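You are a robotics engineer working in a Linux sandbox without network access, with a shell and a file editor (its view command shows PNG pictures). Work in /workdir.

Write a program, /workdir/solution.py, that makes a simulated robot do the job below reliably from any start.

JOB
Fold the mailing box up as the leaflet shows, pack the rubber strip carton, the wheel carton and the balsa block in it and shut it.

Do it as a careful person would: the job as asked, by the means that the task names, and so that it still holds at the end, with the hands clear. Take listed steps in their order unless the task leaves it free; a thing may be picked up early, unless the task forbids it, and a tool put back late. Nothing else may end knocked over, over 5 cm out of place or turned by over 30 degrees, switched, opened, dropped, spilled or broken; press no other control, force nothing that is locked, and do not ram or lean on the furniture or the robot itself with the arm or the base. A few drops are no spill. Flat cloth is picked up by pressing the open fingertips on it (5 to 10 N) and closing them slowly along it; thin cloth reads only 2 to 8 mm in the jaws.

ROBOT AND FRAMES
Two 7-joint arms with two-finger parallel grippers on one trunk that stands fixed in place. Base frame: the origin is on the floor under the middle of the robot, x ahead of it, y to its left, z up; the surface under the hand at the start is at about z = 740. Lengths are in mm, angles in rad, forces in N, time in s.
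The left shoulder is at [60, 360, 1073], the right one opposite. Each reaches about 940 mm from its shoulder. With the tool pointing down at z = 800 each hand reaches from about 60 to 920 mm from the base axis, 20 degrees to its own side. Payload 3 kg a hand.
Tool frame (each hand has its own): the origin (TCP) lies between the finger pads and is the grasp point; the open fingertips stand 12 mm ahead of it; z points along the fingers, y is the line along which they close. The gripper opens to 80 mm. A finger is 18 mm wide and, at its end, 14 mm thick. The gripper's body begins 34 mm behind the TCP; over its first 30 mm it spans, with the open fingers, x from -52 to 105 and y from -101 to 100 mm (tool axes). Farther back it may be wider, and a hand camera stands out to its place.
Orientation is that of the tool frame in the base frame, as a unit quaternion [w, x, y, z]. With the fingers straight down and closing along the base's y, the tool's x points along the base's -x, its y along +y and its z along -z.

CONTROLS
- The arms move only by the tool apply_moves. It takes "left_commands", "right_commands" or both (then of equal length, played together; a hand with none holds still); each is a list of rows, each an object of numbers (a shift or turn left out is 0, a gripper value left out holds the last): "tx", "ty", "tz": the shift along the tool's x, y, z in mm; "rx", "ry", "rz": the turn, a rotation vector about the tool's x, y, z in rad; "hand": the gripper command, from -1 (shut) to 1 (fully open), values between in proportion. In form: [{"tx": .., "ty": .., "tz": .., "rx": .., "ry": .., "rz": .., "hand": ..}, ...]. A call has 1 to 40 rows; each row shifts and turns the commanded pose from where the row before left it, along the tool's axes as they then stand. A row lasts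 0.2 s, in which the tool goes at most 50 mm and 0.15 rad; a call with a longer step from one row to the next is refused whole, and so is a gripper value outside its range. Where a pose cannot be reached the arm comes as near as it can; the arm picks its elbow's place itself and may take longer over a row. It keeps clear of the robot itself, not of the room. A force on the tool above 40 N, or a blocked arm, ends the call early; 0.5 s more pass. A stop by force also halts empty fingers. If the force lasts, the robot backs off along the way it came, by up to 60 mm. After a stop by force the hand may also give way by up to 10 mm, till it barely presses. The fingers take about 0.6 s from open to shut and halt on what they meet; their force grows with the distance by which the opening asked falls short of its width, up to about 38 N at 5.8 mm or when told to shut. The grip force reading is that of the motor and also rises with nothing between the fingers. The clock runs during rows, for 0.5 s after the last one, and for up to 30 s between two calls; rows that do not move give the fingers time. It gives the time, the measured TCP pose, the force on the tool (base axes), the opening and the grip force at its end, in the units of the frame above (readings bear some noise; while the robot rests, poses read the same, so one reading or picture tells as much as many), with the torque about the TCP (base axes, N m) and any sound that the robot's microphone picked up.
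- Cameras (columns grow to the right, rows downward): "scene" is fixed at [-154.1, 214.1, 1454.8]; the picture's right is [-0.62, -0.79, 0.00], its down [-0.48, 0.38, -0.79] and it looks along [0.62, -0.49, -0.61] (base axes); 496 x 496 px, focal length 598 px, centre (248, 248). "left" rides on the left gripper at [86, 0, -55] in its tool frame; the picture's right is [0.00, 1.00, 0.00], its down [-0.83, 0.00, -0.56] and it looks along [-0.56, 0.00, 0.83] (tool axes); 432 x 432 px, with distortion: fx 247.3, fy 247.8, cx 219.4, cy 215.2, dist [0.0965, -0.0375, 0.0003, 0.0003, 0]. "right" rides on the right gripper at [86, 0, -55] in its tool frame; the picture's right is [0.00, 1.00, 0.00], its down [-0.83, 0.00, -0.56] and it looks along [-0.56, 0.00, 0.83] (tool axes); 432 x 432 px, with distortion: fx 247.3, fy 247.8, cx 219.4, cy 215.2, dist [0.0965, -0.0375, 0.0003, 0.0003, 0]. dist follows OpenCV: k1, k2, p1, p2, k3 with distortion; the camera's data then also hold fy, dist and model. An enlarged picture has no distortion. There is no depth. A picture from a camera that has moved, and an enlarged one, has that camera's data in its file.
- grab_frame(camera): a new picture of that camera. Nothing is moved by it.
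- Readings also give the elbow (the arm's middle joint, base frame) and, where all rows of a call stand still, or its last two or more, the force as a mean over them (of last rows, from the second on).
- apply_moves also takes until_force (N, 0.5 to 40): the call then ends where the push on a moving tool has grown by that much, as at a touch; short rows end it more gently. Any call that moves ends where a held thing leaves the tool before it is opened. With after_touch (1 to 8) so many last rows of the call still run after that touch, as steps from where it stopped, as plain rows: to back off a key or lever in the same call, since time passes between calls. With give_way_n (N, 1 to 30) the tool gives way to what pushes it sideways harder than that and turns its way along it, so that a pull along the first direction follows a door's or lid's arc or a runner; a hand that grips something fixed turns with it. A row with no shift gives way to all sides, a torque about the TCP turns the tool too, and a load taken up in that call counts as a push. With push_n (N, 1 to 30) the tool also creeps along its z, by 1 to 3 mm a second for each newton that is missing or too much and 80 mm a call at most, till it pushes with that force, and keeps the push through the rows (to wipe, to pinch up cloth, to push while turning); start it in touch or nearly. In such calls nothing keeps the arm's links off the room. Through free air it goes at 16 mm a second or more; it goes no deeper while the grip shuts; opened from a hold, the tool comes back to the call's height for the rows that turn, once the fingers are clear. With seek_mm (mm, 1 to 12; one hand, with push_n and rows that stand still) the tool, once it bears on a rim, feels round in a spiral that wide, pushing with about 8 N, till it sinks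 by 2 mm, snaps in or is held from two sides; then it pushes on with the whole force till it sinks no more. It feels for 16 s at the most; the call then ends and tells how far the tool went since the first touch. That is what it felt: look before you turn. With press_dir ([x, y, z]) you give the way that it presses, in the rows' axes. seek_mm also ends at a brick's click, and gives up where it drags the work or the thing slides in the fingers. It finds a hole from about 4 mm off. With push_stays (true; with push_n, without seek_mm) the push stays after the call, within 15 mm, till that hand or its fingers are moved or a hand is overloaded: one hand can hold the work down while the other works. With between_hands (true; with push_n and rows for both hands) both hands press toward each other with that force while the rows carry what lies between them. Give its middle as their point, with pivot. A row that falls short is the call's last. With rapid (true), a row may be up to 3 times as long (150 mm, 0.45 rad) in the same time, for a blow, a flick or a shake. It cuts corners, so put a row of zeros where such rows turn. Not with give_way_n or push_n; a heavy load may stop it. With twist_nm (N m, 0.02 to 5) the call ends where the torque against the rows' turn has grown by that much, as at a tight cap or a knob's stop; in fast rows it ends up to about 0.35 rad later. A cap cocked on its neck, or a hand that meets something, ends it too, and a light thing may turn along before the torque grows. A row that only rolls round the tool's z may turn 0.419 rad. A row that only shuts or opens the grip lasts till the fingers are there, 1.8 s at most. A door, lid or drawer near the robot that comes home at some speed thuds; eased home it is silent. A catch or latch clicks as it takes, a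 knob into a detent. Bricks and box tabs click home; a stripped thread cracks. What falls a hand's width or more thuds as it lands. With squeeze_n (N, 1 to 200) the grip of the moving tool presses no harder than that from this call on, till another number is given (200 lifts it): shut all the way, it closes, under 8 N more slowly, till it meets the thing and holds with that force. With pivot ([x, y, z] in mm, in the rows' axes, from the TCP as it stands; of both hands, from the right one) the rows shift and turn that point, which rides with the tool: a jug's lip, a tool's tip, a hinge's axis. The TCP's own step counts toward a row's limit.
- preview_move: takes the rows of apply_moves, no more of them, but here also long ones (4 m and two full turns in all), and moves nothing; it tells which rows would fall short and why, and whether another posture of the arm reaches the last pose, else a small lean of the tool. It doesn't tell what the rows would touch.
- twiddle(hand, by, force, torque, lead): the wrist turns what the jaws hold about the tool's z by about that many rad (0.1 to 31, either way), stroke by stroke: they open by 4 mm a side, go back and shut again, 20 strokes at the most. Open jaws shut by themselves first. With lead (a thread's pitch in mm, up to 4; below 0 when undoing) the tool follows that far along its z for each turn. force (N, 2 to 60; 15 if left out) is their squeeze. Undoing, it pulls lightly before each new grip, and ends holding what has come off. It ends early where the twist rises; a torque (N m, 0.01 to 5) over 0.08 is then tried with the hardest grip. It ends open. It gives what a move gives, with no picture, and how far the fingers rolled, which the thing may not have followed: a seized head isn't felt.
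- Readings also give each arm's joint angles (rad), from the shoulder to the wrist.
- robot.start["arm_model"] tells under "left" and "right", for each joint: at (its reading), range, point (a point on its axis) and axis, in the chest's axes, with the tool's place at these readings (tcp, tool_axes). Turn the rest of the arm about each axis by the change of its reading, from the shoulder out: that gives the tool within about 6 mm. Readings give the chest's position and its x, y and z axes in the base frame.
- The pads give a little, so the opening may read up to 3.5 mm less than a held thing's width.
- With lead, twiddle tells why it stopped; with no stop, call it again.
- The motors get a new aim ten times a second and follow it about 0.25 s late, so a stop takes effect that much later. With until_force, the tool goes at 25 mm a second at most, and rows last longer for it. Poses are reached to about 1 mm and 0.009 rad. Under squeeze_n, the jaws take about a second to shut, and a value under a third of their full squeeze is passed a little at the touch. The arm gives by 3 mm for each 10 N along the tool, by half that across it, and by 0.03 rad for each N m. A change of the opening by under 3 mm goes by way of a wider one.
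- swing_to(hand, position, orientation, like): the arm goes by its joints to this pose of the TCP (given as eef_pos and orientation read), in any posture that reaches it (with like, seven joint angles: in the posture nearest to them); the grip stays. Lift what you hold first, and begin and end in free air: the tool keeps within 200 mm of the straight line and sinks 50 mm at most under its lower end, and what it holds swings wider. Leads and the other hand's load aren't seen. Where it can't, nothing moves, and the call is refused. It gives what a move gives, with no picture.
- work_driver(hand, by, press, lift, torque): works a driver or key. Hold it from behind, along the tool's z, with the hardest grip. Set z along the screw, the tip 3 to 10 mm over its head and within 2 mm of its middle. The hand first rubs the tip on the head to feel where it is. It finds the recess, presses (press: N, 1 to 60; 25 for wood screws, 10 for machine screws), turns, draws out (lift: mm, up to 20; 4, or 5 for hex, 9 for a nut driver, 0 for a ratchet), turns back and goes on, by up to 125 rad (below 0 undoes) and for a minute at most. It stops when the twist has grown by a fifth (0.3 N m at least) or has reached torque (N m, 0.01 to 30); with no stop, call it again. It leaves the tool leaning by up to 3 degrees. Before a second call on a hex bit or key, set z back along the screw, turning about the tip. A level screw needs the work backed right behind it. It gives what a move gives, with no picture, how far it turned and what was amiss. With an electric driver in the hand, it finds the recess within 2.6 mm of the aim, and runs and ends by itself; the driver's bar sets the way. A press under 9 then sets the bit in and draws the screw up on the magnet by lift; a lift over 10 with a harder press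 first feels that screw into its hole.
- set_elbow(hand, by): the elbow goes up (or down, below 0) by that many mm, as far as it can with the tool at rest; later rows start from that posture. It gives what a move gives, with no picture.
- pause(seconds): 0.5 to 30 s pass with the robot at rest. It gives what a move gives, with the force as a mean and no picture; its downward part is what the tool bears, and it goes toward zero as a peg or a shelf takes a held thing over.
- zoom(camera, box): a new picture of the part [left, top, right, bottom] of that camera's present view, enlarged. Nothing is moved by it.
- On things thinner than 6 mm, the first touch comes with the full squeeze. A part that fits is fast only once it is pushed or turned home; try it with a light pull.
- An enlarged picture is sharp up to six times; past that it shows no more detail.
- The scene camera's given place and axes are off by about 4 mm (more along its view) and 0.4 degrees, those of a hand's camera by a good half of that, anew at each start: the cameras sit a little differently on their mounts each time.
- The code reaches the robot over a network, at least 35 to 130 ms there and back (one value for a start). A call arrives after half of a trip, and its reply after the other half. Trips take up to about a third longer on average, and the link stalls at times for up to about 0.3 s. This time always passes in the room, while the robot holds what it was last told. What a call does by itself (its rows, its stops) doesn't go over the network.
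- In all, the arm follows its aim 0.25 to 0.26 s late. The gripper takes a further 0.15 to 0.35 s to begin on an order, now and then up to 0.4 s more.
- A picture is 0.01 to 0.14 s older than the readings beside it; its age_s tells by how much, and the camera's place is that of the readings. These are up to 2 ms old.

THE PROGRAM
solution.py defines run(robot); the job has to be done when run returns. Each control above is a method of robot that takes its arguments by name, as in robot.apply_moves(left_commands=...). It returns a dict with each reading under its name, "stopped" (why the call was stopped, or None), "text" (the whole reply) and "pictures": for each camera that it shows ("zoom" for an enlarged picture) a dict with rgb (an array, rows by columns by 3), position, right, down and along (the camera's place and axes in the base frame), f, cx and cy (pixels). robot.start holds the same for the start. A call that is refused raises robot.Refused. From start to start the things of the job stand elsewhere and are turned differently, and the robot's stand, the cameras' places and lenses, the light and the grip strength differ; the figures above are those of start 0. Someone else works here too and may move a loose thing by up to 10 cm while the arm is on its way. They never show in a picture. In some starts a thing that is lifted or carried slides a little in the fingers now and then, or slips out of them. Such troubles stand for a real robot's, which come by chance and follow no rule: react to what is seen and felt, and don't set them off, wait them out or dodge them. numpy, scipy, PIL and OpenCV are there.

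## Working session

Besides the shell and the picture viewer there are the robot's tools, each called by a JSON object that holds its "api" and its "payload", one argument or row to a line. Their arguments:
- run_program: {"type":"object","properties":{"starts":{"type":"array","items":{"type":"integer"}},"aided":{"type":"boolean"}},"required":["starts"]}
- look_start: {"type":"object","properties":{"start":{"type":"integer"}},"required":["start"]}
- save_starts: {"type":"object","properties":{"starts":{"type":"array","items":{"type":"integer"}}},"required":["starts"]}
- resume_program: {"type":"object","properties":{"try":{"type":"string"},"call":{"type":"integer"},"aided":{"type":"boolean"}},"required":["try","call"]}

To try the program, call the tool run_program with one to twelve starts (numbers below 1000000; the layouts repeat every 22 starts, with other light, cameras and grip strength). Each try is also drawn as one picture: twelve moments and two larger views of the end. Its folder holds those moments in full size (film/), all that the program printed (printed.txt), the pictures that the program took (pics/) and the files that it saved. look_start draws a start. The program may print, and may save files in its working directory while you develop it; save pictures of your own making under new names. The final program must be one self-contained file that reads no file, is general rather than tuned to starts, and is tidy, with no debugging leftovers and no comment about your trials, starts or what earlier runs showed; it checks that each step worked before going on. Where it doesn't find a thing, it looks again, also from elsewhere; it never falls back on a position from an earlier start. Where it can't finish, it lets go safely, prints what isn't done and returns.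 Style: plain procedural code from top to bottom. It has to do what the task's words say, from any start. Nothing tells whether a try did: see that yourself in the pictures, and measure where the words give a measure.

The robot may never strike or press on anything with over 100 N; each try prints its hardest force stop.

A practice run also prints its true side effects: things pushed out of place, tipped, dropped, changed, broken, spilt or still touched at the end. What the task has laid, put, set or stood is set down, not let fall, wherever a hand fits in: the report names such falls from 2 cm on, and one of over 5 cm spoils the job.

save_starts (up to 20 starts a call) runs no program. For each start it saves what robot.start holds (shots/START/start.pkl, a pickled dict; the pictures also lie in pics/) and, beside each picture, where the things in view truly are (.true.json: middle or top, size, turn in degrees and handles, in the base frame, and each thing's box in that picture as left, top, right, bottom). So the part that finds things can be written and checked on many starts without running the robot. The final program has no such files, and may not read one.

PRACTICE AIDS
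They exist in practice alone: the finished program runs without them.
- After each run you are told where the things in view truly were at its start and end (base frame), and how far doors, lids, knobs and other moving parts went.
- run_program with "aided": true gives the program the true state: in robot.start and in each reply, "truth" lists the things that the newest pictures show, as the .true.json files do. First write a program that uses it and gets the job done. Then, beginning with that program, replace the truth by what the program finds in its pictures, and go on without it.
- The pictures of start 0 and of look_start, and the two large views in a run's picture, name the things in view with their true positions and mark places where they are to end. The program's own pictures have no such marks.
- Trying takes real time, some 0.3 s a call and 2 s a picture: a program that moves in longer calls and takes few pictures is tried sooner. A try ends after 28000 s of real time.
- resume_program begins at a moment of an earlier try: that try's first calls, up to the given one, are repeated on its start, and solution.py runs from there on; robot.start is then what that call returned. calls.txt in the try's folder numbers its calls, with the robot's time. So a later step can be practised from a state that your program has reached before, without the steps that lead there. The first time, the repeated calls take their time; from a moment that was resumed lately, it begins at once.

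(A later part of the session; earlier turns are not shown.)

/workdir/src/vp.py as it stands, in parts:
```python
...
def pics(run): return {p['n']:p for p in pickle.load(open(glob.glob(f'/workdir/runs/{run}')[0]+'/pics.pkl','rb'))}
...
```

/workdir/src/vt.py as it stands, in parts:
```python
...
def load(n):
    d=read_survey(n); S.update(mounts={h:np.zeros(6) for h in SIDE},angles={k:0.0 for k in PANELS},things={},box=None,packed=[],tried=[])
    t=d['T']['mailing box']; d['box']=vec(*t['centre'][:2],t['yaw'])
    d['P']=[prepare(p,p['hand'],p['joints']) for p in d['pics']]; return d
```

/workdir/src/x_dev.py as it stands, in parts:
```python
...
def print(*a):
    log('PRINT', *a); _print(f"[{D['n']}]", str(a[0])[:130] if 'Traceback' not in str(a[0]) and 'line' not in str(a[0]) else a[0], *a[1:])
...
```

View /workdir/runs/058_start0/film.png

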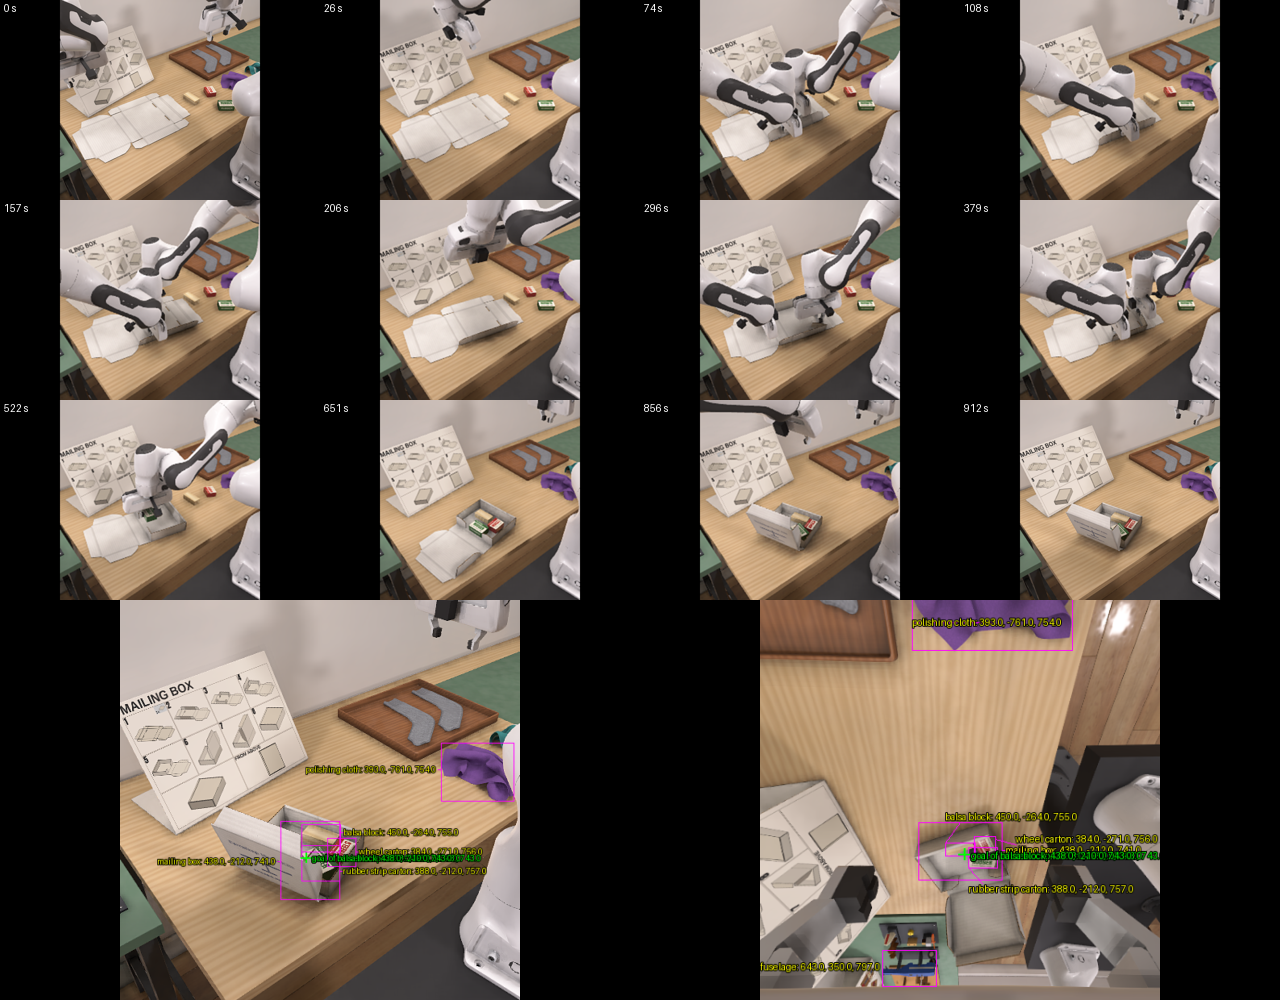

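```bash
cd /workdir/src; for r in 056 057; do echo $r; ./lg ${r}_start13 368 402 171| cut -c1-170 | grep -v "fit\|go " | sed -n 1,26p; done; grep "^\[39[01] " ../runs/058_start0/log.txt | cut -c1-250
```

```text
056
368 ===== 14 crease again
373 l [58.6 254.7 6.] F [-0.9 0.3 -0.2] w 20.0 | o [-0.6 0.4 0.1] | LS90 RS90 LF90 RF90 LB91 RB88 FW89 WT83 IW96 LW86 RW89 FL54 | [1.8 -0.5] yaw 0.3
374 l [57.7 255.4 2.9] F [-0.1 -0.8 2.] w 20.0 | o [-0.8 -0.1 -0.1] | | [1.8 -0.5] yaw 0.3
375 l [57.7 255.4 2.6] F [-2.1 1.5 13.9] w 20.0 | o [-0.8 0.6 0.5] | | [1.8 -0.5] yaw 0.3
376 l [57.7 255.4 2.4] F [-3.4 3.5 27.] w 20.0 | o [0.2 -0.3 0.6] | | [1.8 -0.5] yaw 0.3
377 r [-155. 181. 4.5] F [0.6 0.4 1.] w 0.0 | o [-2.9 3.7 28.] | | [1.8 -0.5] yaw 0.3
378 r [-151.8 181.1 3.5] F [0.8 -0.1 0.2] w 0.0 | o [-2.7 3.5 26.6] | | [1.8 -0.5] yaw 0.3
379 r [-145. 181.5 0.4] F [-0.4 -0.2 0.5] w 0.0 | o [-3.3 4.5 27.2] | | [1.8 -0.5] yaw 0.3
380 r [-141.7 180.9 1.2] F [0. -0.1 -0.7] w 0.0 | o [-2.1 3.9 26.9] | | [1.8 -0.5] yaw 0.3
381 r [-137.6 181.2 1.2] F [-0.4 0.2 0.2] w 0.0 | o [-2.8 4.6 28.3] | | [1.8 -0.5] yaw 0.3
382 r [-133.1 181.3 1.1] F [0.6 0.1 0.6] w 0.0 | o [-1.7 4.2 26.6] | | [1.8 -0.5] yaw 0.3
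383 r [-129.6 180.7 1.2] F [0.6 0.2 0.6] w 0.0 | o [-3.4 4. 27.6] | | [1.8 -0.5] yaw 0.3
384 r [-80.9 180.6 14.2] F [-0.5 -1.8 4.5] w 0.0 | o [-1.3 2.4 27.] | LW153 | [1.8 -0.5] yaw 0.3
385 r [-78.8 180.7 9.8] F [0.4 -2. 3.7] w 0.0 | o [-0.3 2.5 27.7] | LW163 | [1.8 -0.5] yaw 0.3
386 r [-78.9 180.7 9.7] F [1.4 -0.8 3.8] w 0.0 | o [-1.5 1.6 26.6] | | [1.8 -0.5] yaw 0.3
387 r [-114.6 180.9 24.6] F [-0.3 0.1 0.3] w 0.0 | o [-1.3 0.8 27.] | LW98 | [1.8 -0.5] yaw 0.3
388 r [-115.1 180.8 130.1] F [0.2 -0.7 -0.2] w 0.0 | o [-0.1 0.5 26.1] | | [1.8 -0.5] yaw 0.3
389 l [57.3 256.2 130.1] F [-0. 0.8 0.1] w 20.0 | o [-0. 0.4 0.1] | | [1.8 -0.5] yaw 0.3
392 angle left wing 95.0 score 0.11 | LS90 RS90 LF90 RF90 LB91 RB88 FW89 WT83 IW96 LW98 RW89 FL54
392 done crease again cpu 1 LS90 RS90 LF90 RF90 LB91 RB88 FW89 WT83 IW96 LW98 RW89 FL54 [0.4 0.2] yaw 1.0
397 r [24.9 -99.6 33.] F [0.5 0.6 0.4] w 80.1 | o [-0.6 -0.8 0.3] | | [0.7 -0.6] yaw 0.5
398 r [24.9 -88.2 32.6] F [-1. 1.2 0.1] w 80.1 | o [-0.7 0.2 -0.1] | | [-0.1 0.] yaw 0.5
399 l [125. 314.5 20.7] F [0.3 0.5 1.] w 79.8 | o [-0.1 0.1 0.6] | | [0.5 0.8] yaw 0.5
400 l [125.3 284.8 27.] F [0.1 2.4 1.3] w 79.8 | o [0.4 -2.2 0.8] | FL84 | [-0.7 -0.7] yaw -0.5
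401 l [124.6 241.9 109.8] F [-0.5 3.4 1.] w 79.6 | o [0.2 -3.4 -0.4] | FW90 BW13 LID18 FL95 | [-1.4 -1.5] yaw -0.5
402 l [124.6 165.3 150.7] F [0.7 1.3 2.2] w 79.6 | o [-0.4 -1.5 -1.1] | BW5 LID62 FL94 | [-0.7 -0.7] yaw -0.5
057
373 r [26.1 -99.6 33.4] F [0.2 -1. 0.6] w 79.9 | o [-0.7 -0.5 -0.3] | LS90 RS90 LF90 RF90 LB91 RB88 FW89 WT83 IW96 LW86 RW94 FL54 | [1. -0.] yaw 0.3
374 r [25.1 -87.5 32.8] F [0.8 0.2 -0.2] w 79.9 | o [0.3 -0.6 0.9] | | [1. -0.] yaw 0.3
375 l [125.3 313.8 21.7] F [-0.2 -0.2 -0.2] w 80.0 | o [-0.4 -0.7 -0.1] | | [1.7 0.8] yaw 0.3
376 l [125.1 284.3 27.1] F [0.3 3.2 1.9] w 79.9 | o [0.5 -2.8 0.8] | FL84 | [0.4 -0.8] yaw 0.3
377 l [125.2 240.7 108.9] F [0.1 3.8 1.7] w 80.0 | o [-0.7 -3.6 -1.] | FW90 LID18 FL98 | [-0.2 -1.5] yaw -0.7
378 l [124.8 164.8 150.3] F [0. 2.7 2.6] w 79.9 | o [-0.8 -2.4 -0.5] | LID62 FL96 | [0.4 -0.8] yaw -0.7
379 l [125.6 313.9 49.9] F [0. 0.5 -0.4] w 80.0 | o [1. 0.9 -0.5] | FW89 LID25 FL57 | [0.3 0.6] yaw 0.3
380 l [124.6 250.9 35.7] F [0.3 1.2 0.] w 80.0 | o [-0.1 -0.6 -0.1] | LID28 FL60 | [0.4 -0.8] yaw 0.3
381 l [124.7 240.3 59.8] F [-0.1 0.2 0.] w 80.0 | o [0.8 -0.4 0.1] | LID34 FL57 | [0.3 0.6] yaw 0.3
382 l [125.1 220.7 85.5] F [0. 0.5 0.9] w 80.0 | o [0.8 -0.1 0.] | LID43 FL56 | [0.3 0.6] yaw 0.3
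383 l [125.8 193.3 105.1] F [-1.3 0.5 0.2] w 80.0 | o [0.3 0.2 -0.4] | BW8 LID52 | [0.3 0.6] yaw -0.7
384 l [124.5 164.2 116.2] F [0.3 1. 0.6] w 80.0 | o [0.6 -1.4 -0.6] | BW12 LID61 | [0.3 0.6] yaw -0.7 tilt 1
385 l [124.7 134.3 119.] F [0.5 0.6 0.5] w 80.0 | o [0.1 -0.6 -0.3] | LID77 | [0.3 0.6] yaw -0.7
386 l [124.7 137.9 5.2] F [0.3 0.3 -0.9] w 80.0 | o [-0.6 -0.6 -0.3] | BW3 LID69 | [-1.8 -0.3] yaw 0.3
387 l [125.3 134.3 5.6] F [0.4 2.3 -0.3] w 80.0 | o [0.2 -1.7 -0.3] | BW4 LID70 | [-1.8 -0.3] yaw 0.3
388 l [125.6 132.5 5.6] F [0.1 3.1 -0.7] w 80.0 | o [-0.9 -3.7 0.8] | FW90 BW5 | [-2.4 -1.] yaw -0.7
389 l [125.6 130.5 5.6] F [1.6 5.3 -0.8] w 79.9 | o [-1.5 -5. 0.1] | BW6 | [-2.2 -3.8] yaw -0.7
390 l [124.8 77.7 50.6] F [-0.2 2.1 3.] w 79.9 | o [-1.1 -3.9 -0.6] | RB90 BW89 LID55 | [-2.4 -1.] yaw -0.7
391 l [124.8 65.8 56.2] F [-1.1 0.8 1.1] w 80.0 | o [0.9 -1.8 0.6] | FW89 BW90 LID60 | [-1.8 -0.3] yaw 0.3
392 l [124.9 58.7 57.9] F [-0.7 1.1 -0.1] w 80.0 | o [-0.7 -1. -0.1] | LID64 LW87 | [-1.8 -0.3] yaw 0.3
393 l [125.3 55.5 56.4] F [0.1 3.4 2.7] w 79.9 | o [0.1 -2.8 -0.7] | BW91 LID70 | [-2.4 -1.] yaw -0.7
394 r [24. -93.5 87.4] F [1.1 0.5 0.] w 79.9 | o [1.3 1.1 2.9] | BW90 LID69 | [-2.4 -1.] yaw -0.7
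395 r [24.8 -89.7 78.8] F [-0.1 -0.2 -0.2] w 79.9 | o [0.2 1.3 3.1] | LID71 FL62 | [-3.1 -1.8] yaw -0.7
396 r [25. -84.9 73.6] F [-0.1 -0.9 0.4] w 79.9 | o [-0.6 3. 1.3] | BW89 LID72 FL76 | [-3.1 -1.8] yaw -0.7
397 r [24.3 -80.4 70.4] F [0.5 -2.9 0.7] w 79.9 | o [0.2 2.6 3.4] | BW88 LID73 FL88 | [-3.1 -1.8] yaw -0.7
398 r [24.7 -75.6 69.1] F [-0. -3.8 0.9] w 79.9 | o [0.5 4. 2.9] | BW87 LID74 FL98 | [-3.1 -1.8] yaw -0.7
[390 800s]    . l tips [124.7  81.2  49.8] F [ 1.2  7.8 -0.7] w 79.3 | other F [-1.3 -7.2 -1.5] | LS89 RS89 LF90 RF91 LB93 RB93 FW91 WT84 IW95 BW91 LID43 LW92 RW92 FL54 | box off [-2.2 -2.3] yaw -0.2 z 4 tilt 2
[391 803s]    . l tips [129.6  65.5  54.8] F [ 6.  29.1  2.5] w 78.8 | other F [ -6.8 -28.6  -3.7] | LS89 RS89 LF91 RF91 LB93 RB131 FW91 WT84 IW95 BW92 LID44 LW92 RW92 FL54 | box off [  1.2 -11.1] yaw -2.2 z 6 tilt 4
[391 803s] PRINT shut the lid: the lid does not come over
```

```bash
cd /workdir/src; tail -3 ../runs/058_start12/calls.txt | cut -c1-400; echo "#### 14"; ./lg 058_start14 257 276 | cut -c1-130; echo "#### 17";  ./lg 058_start17 0 17 | cut -c1-130; echo "#### 19"; ./lg 058_start19 0 20 | grep "thing\|fit" | tail -5;  ./lg 058_start19 140 150 | cut -c1-130; echo "### 13";  ./lg 058_start13 155 170 | cut -c1-130
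```

```text
38 90.3 s pause
39 91.7 s apply_moves
40 92.9 s apply_moves
#### 14
257 l [97 49 24] F [1 0 0] w 30 | o [0 -1 0] | LS89 RS90 LF90 RF90 LB94 RB93 FW89 WT81 IW98 | [0 -2] yaw 0
258 l [94 51 131] F [0 0 0] w 30 | o [0 0 0] | | [0 -2] yaw 0
258 done roll in the front wall cpu 2 LS89 RS90 LF90 RF90 LB94 RB93 FW89 WT81 IW98 [0.1 -1.5] yaw -0.3
258 ===== 8 pack the rubber strip carton
258 go l-155@0,0 r-
262 thing rubber strip carton None score 0.12
262 go l0@860,88 r-
264 thing rubber strip carton [860. 88. 168.] score 0.50 err [0. 1.] -1
264 PRINT pack the rubber strip carton: the rubber strip carton is not where it was
264 go r0@0,45 l-
267 fit True (181, 183) moved [1.5 -0.6 0.3] [-1. -0.3] yaw -0.6
267 go l-155@0,0 r-
271 thing rubber strip carton None score 0.02
271 go l0@860,88 r-
273 thing rubber strip carton [860. 88. 168.] score 0.48 err [0. 1.] -1
273 PRINT pack the rubber strip carton: the rubber strip carton is not where it was
273 go r90@0,45 l-
#### 17
0 ===== 0 find the box and the things
2 go l90@560,230 r-90@560,-270
7 go l90@0,90 r-
10 go l0@0,210 r-
12 go r-90@0,-70 l-
16 PRINT find the box and the things: no posture of the arms reaches there
16 go l90@510,230 r-90@510,-270
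#### 19
16 thing balsa block [808. -180. 24.] score 0.78 err [1. 1.] 0
19 thing rubber strip carton [860. 124. 48.] score 0.44 err [0. 1.] -3
19 thing wheel carton [892. -112. 224.] score 0.39 err [0. 1.] 3
19 thing balsa block [808. -180. 24.] score 0.69 err [1. 1.] 0
19 done find the box and the things cpu 15 [-1.3 0.6] yaw 0.3
140 r [-2 -104 129] F [1 0 0] w 20 | o [0 0 0] | LS74 RS73 LF86 RF88 LB94 RB95 | [-1 3] yaw 0
140 go l90@0,45 r-
143 fit True (122, 151) moved [-3.2 -0. -0.2] [-0.7 -0.1] yaw 0.1
143 thing rubber strip carton [722. 118. 256.] score 0.19 err [-138. -5.] 25
143 angle right back ear 94.0 score 0.13 | LS74 RS73 LF86 RF88 LB94 RB95
143 done fold in the right back ear cpu 3 LS74 RS73 LF86 RF88 LB94 RB95 [-0.7 -0.1] yaw 0.1
143 ===== 7 roll in the front wall
143 PRINT roll in the front wall: no posture of the arms reaches there
143 go l90@0,45 r-
144 fit True (135, 168) moved [-0.1 0.1 0.] [-0.7 -0.2] yaw 0.1
144 PRINT roll in the front wall: no posture of the arms reaches there
144 go r-90@0,45 l-
147 fit True (126, 168) moved [1.2 -0.5 0.] [-0.4 1.] yaw 0.1
147 PRINT roll in the front wall: no posture of the arms reaches there
147 go l-90@0,45 r-
150 fit True (136, 168) moved [-1.6 -1.1 0.] [0.9 -0.3] yaw 0.0
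150 PRINT roll in the front wall: no posture of the arms reaches there
150 go r0@0,45 l-
### 13
155 r [-2 -62 131] F [0 1 -1] w 20 | o [0 0 -1] | LS73 RS73 LF85 RF84 LB93 RB94 | [-1 -1] yaw 0
155 go l90@0,45 r-
158 fit True (116, 149) moved [-0.2 -1.8 0.1] [-0.3 0.8] yaw 0.3
158 thing rubber strip carton [850. 122. 152.] score 0.30 err [-15. 6.] -1
158 angle right back ear 92.0 score 0.13 | LS73 RS73 LF85 RF84 LB93 RB94
158 done fold in the right back ear cpu 3 LS73 RS73 LF85 RF84 LB93 RB94 [-0.3 0.8] yaw 0.3
158 ===== 7 roll in the front wall
158 PRINT roll in the front wall: no posture of the arms reaches there
158 go l90@0,45 r-
159 fit True (130, 167) moved [0.1 0. 0.] [-0.4 0.8] yaw 0.2
159 thing rubber strip carton [848. 124. 152.] score 0.34 err [-17. 8.] -1
159 PRINT roll in the front wall: no posture of the arms reaches there
159 go r0@0,45 l-
162 fit True (208, 241) moved [-0.6 0.3 0.1] [0. 0.3] yaw 0.1
162 thing balsa block [604. -52. 16.] score 0.17 err [-102. 46.] -12
162 PRINT roll in the front wall: no posture of the arms reaches there
162 go l0@0,45 r-
165 fit True (200, 241) moved [0.8 -0.7 -0.1] [-0.5 1.2] yaw 0.2
165 thing balsa block [606. -70. 136.] score 0.21 err [-100. 28.] -72
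165 CARRY [554.9 119.1 19.8] [525. 165. 20.]
165 go r-90@-96,28 l-
168 fit True (32, 48) moved [-1.6 0.6 0.1] [0.8 0.1] yaw 0.0
169 r [-97 28 73] F [0 0 -1] w 44 | o [0 0 0] | | [1 0] yaw 0
170 r [-97 28 22] F [0 0 0] w 44 | o [0 0 1] | | [1 0] yaw 0
```

```bash
cd /workdir/src; for a in "0 84 98" "20 22 32" "20 50 64" "21 66 80" "14 58 88" "2 119 127" "14 186 196"; do set -- $a; echo "#### $1"; ./lg 058_start$1 $2 $3 | cut -c1-110 | grep -v "thing\|F \[-\?[01] -\?[01] -\?[01]\] w 0 | o [^|]*| |"; done
```

```text
#### 0
84 r [146 -63 1] F [0 -1 0] w 0 | o [-4 1 17] | LS75 RS3 | [-5 -5] yaw -3
86 r [141 -63 2] F [10 -2 1] w 0 | o [-5 0 19] | RS4 | [-6 -5] yaw -4
87 r [138 -64 17] F [6 -2 -2] w 0 | o [-5 1 20] | RS22 | [-7 -5] yaw -4
88 r [152 -63 5] F [-1 1 0] w 0 | o [-5 1 18] | RS10 | [-6 -5] yaw -4
95 l [-60 59 130] F [0 0 0] w 20 | o [0 -1 0] | | [-6 -5] yaw -4
95 go l0@0,45 r-
98 fit True (173, 173) moved [-6.2 -4.7 -3.1] [-0.7 0.6] yaw -0.5
98 angle right side 0.0 score 0.01 | LS75 RS10
98 PRINT fold up the right side: the right side does not stay up
98 go r0@0,45 l-
#### 20
23 fit True (111, 116) moved [0.3 0.1 0.1] [0.2 -0.] yaw -0.1
24 r [13 -52 7] F [0 0 0] w 44 | o [1 0 0] | | [0 0] yaw 0
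25 r [12 -52 3] F [-2 -2 4] w 44 | o [-1 -1 0] | | [0 0] yaw 0
26 r [12 -52 3] F [0 -2 14] w 44 | o [-1 0 -1] | | [0 0] yaw 0
27 r [12 -52 3] F [-4 -1 20] w 44 | o [0 -1 0] | | [0 0] yaw 0
31 l [-154 62 0] F [-2 0 0] w 0 | o [-3 -1 19] | | [0 0] yaw 0
32 STOP apply_moves stopped in row 2 (right hand): the force on the tool passed its limit at 40 N (the reading
32 PRINT fold up the left side: the left hand did not get through: stopped in row 2 (right hand): the force on
#### 20
51 r [-152 -63 1] F [-8 -3 0] w 0 | o [2 1 16] | | [2 0] yaw 0
52 r [-144 -63 16] F [-8 -4 -1] w 0 | o [6 2 15] | LS20 | [5 2] yaw 1
53 r [-158 -62 4] F [0 0 0] w 0 | o [5 2 15] | LS10 | [5 2] yaw 1
55 r [-89 -61 28] F [0 1 0] w 0 | o [5 3 16] | LS13 | [7 3] yaw 3
60 l [11 55 129] F [0 0 0] w 44 | o [1 0 0] | | [5 3] yaw 3
60 go r-90@0,45 l-
64 fit True (117, 117) moved [5.7 2.5 3.5] [-0.6 0.8] yaw -0.1
64 angle left side 0.0 score 0.01 | LS13
64 PRINT fold up the left side: the left side does not stay up
64 go r0@0,45 l-
#### 21
66 l [150 62 1] F [0 -1 0] w 0 | o [-3 -1 18] | LS77 | [-3 2] yaw 2
67 l [145 62 2] F [2 0 0] w 0 | o [-4 0 20] | RS2 | [-2 2] yaw 2
68 l [145 63 2] F [7 1 0] w 0 | o [-4 -1 19] | | [-3 2] yaw 2
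69 l [139 64 18] F [9 3 -1] w 0 | o [-7 -1 21] | RS20 | [-5 3] yaw 3
70 l [153 62 6] F [-1 0 1] w 0 | o [-5 -2 21] | RS3 | [-5 3] yaw 3
77 r [-60 -60 131] F [1 0 0] w 20 | o [0 -1 -1] | | [-5 3] yaw 3
77 go l90@0,45 r-
80 fit True (93, 98) moved [-6.9 0.3 3.] [0.8 -0.5] yaw 0.3
80 angle right side 0.0 score 0.01 | LS77 RS3
80 PRINT fold up the right side: the right side does not stay up
80 go r0@0,45 l-
#### 14
61 fit True (82, 85) moved [-0.9 0.2 -0.3] [-0.5 -0.8] yaw 0.0
62 r [-56 -57 6] F [-1 0 0] w 20 | o [0 1 0] | LS78 | [0 -1] yaw 0
63 r [-59 -58 3] F [0 -1 5] w 20 | o [0 1 0] | | [0 -1] yaw 0
64 r [-59 -58 3] F [-5 -4 14] w 20 | o [0 0 0] | | [0 -1] yaw 0
65 r [-59 -58 3] F [-3 -1 18] w 20 | o [0 0 0] | | [0 -1] yaw 0
69 l [150 62 2] F [2 -1 0] w 0 | o [-3 -2 18] | | [0 -1] yaw 0
70 l [149 63 1] F [7 1 1] w 0 | o [-3 -1 18] | | [-1 0] yaw 0
77 l [146 62 2] F [3 0 0] w 0 | o [-4 -2 19] | | [-3 1] yaw 1
78 l [145 64 2] F [7 2 -1] w 0 | o [-4 -1 18] | | [-4 2] yaw 2
86 l [143 63 1] F [5 0 0] w 0 | o [-5 -1 18] | | [-4 3] yaw 3
87 l [136 63 18] F [0 0 0] w 0 | o [-5 -1 18] | RS2 | [-5 3] yaw 3
88 PRINT fold up the right side: the right side slips off the fingers
#### 2
119 r [-65 56 28] F [0 1 0] w 0 | o [-3 3 18] | LS78 RS77 LF86 RF86 LB146 | [0 2] yaw 0
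120 r [-70 53 28] F [0 0 0] w 0 | o [-2 3 18] | LS74 LB152 | [0 2] yaw 0
121 r [-69 52 28] F [1 -1 1] w 0 | o [-3 3 19] | LB151 | [0 2] yaw 0
122 r [-74 96 27] F [0 0 1] w 0 | o [-3 2 19] | LB89 | [0 2] yaw 0
124 l [-1 243 129] F [-1 0 0] w 20 | o [0 0 0] | | [0 2] yaw 0
124 go r0@0,45 l-
127 fit True (147, 199) moved [1.7 0.5 0.2] [-1.4 2.3] yaw -0.1
127 angle left back ear 83.0 score 0.16 | LS74 RS77 LF86 RF86 LB89
127 PRINT fold in the left back ear: the left back ear does not stay up
127 go l0@0,45 r-
#### 14
186 r [0 -104 3] F [-1 -1 17] w 20 | o [1 0 0] | LS72 RS72 LF89 RF89 LB95 | [0 -1] yaw 0
188 l [75 56 32] F [0 1 1] w 0 | o [-2 -2 18] | RS75 RB154 | [0 -1] yaw 0
189 l [78 54 31] F [-1 0 0] w 0 | o [-1 -1 19] | RS69 RB157 | [0 -1] yaw 0
190 l [78 54 32] F [-1 0 0] w 0 | o [-2 0 18] | RS68 RB156 | [0 -1] yaw 0
191 l [85 96 36] F [-1 -1 0] w 0 | o [-2 -2 19] | RB93 | [0 -1] yaw 0
193 r [-2 -103 131] F [0 0 0] w 20 | o [0 0 0] | | [-1 0] yaw 0
193 go l90@0,45 r-
196 fit True (113, 149) moved [-0.9 -1.7 0.1] [0.4 0.9] yaw -0.5
196 angle right back ear 89.0 score 0.16 | LS72 RS68 LF89 RF89 LB95 RB93
196 PRINT fold in the right back ear: the right back ear does not stay up
196 go r0@0,45 l-
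```

```bash
cd /workdir/src; cat ed.py; ./lg 058_start14 69 87 171 | cut -c1-110; python3 - <<'P'
import pickle
P=pickle.load(open('/workdir/runs/058_start18/pics.pkl','rb'))
for p in P:
    if 170<p['n']<220: print(p['n'],p['hand'],p['box'])
P
```

```text
def sub(f,a,b):
    f='/workdir/src/'+f; s=open(f).read(); assert s.count(a)==1,(f,a,s.count(a)); open(f,'w').write(s.replace(a,b))
def cut(f,a,b,new):
    f='/workdir/src/'+f; s=open(f).read(); i=s.index(a); j=len(s) if b is None else s.index(b,i); open(f,'w').write(s[:i]+new+s[j:])
69 l [149.5 62.1 1.8] F [1.7 -0.6 -0.1] w 0.0 | o [-3.2 -1.6 17.9] | LS78 | [-0.5 -0.8] yaw 0.0
70 l [148.8 63.1 1.] F [7.2 1.2 0.8] w 0.0 | o [-3.3 -1.4 18.4] | | [-1.4 -0.4] yaw 0.0
71 l [137.3 61.7 18.] F [1.1 -0.4 0.1] w 0.0 | o [-4.5 -1.8 18.] | | [-2.9 1.2] yaw 1.0
72 l [161.3 62. 21.1] F [-0.6 0.6 0.7] w 0.0 | o [-4.2 -2. 18.3] | | [-2.9 1.2] yaw 1.0
73 l [163.1 60.6 2.7] F [-0.2 -0.5 1.] w 0.0 | o [-5.6 -1.9 19.6] | | [-2.9 1.2] yaw 1.0
74 l [159.7 61.2 2.] F [-0.3 0.4 -0.4] w 0.0 | o [-5.2 -1.9 19.4] | | [-2.9 1.2] yaw 1.0
75 l [153.5 62.4 1.1] F [1.3 -0.4 -0.4] w 0.0 | o [-4.6 -2.2 17.9] | | [-2.9 1.2] yaw 1.0
76 l [149.2 62.4 1.2] F [0.6 0.7 0.5] w 0.0 | o [-3.9 -2.5 18.4] | | [-2.9 1.2] yaw 1.0
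77 l [146. 62.1 2.1] F [2.6 -0.3 0.3] w 0.0 | o [-4.1 -1.9 18.6] | | [-2.9 1.2] yaw 1.0
78 l [145.1 63.5 2.1] F [7.4 1.7 -0.6] w 0.0 | o [-4.3 -1.2 18.2] | | [-3.9 1.5] yaw 2.0
79 l [134.7 62.1 16.6] F [-0.3 0.5 -0.4] w 0.0 | o [-5.1 -1.7 17.8] | | [-4.8 1.9] yaw 2.0
80 l [160.2 62.4 19.2] F [0.8 0.7 0.2] w 0.0 | o [-4.3 -0.5 17.3] | | [-4.8 1.9] yaw 2.0
81 l [161.7 61.8 3.8] F [0.1 0.5 0.7] w 0.0 | o [-4.2 -0.1 17.7] | | [-4.8 1.9] yaw 2.0
82 l [158.4 62.1 1.6] F [-0.9 -0.1 -0.3] w 0.0 | o [-3.4 -0.2 17.1] | | [-4.8 1.9] yaw 2.0
83 l [153.8 62.2 1.] F [0.2 0.2 0.6] w 0.0 | o [-4.9 0.7 17.5] | | [-4.8 1.9] yaw 2.0
84 l [149.2 62. 1.9] F [-0. -0.3 0.3] w 0.0 | o [-3.3 0.5 16.6] | | [-4.8 1.9] yaw 2.0
85 l [145.1 61.8 1.3] F [-0.4 0.5 0.3] w 0.0 | o [-3.3 0.5 17.] | | [-4.8 1.9] yaw 2.0
86 l [142.9 62.6 1.1] F [4.6 0.4 0.4] w 0.0 | o [-4.7 -0.7 18.] | | [-4.5 2.8] yaw 3.0
87 l [136. 62.8 18.1] F [0.2 0.5 0.] w 0.0 | o [-5.1 -1.2 18.4] | RS2 | [-5.4 3.2] yaw 3.0
171 right [ 510. -255.   10.]
175 right [ 509.90250181 -256.21348779   10.22519356]
176 left [ 509.90250181 -256.21348779   10.22519356]
216 left [ 510.34597833 -255.08107455   10.28039418]
219 right [ 511.91678526 -256.32878389   10.00289033]
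```

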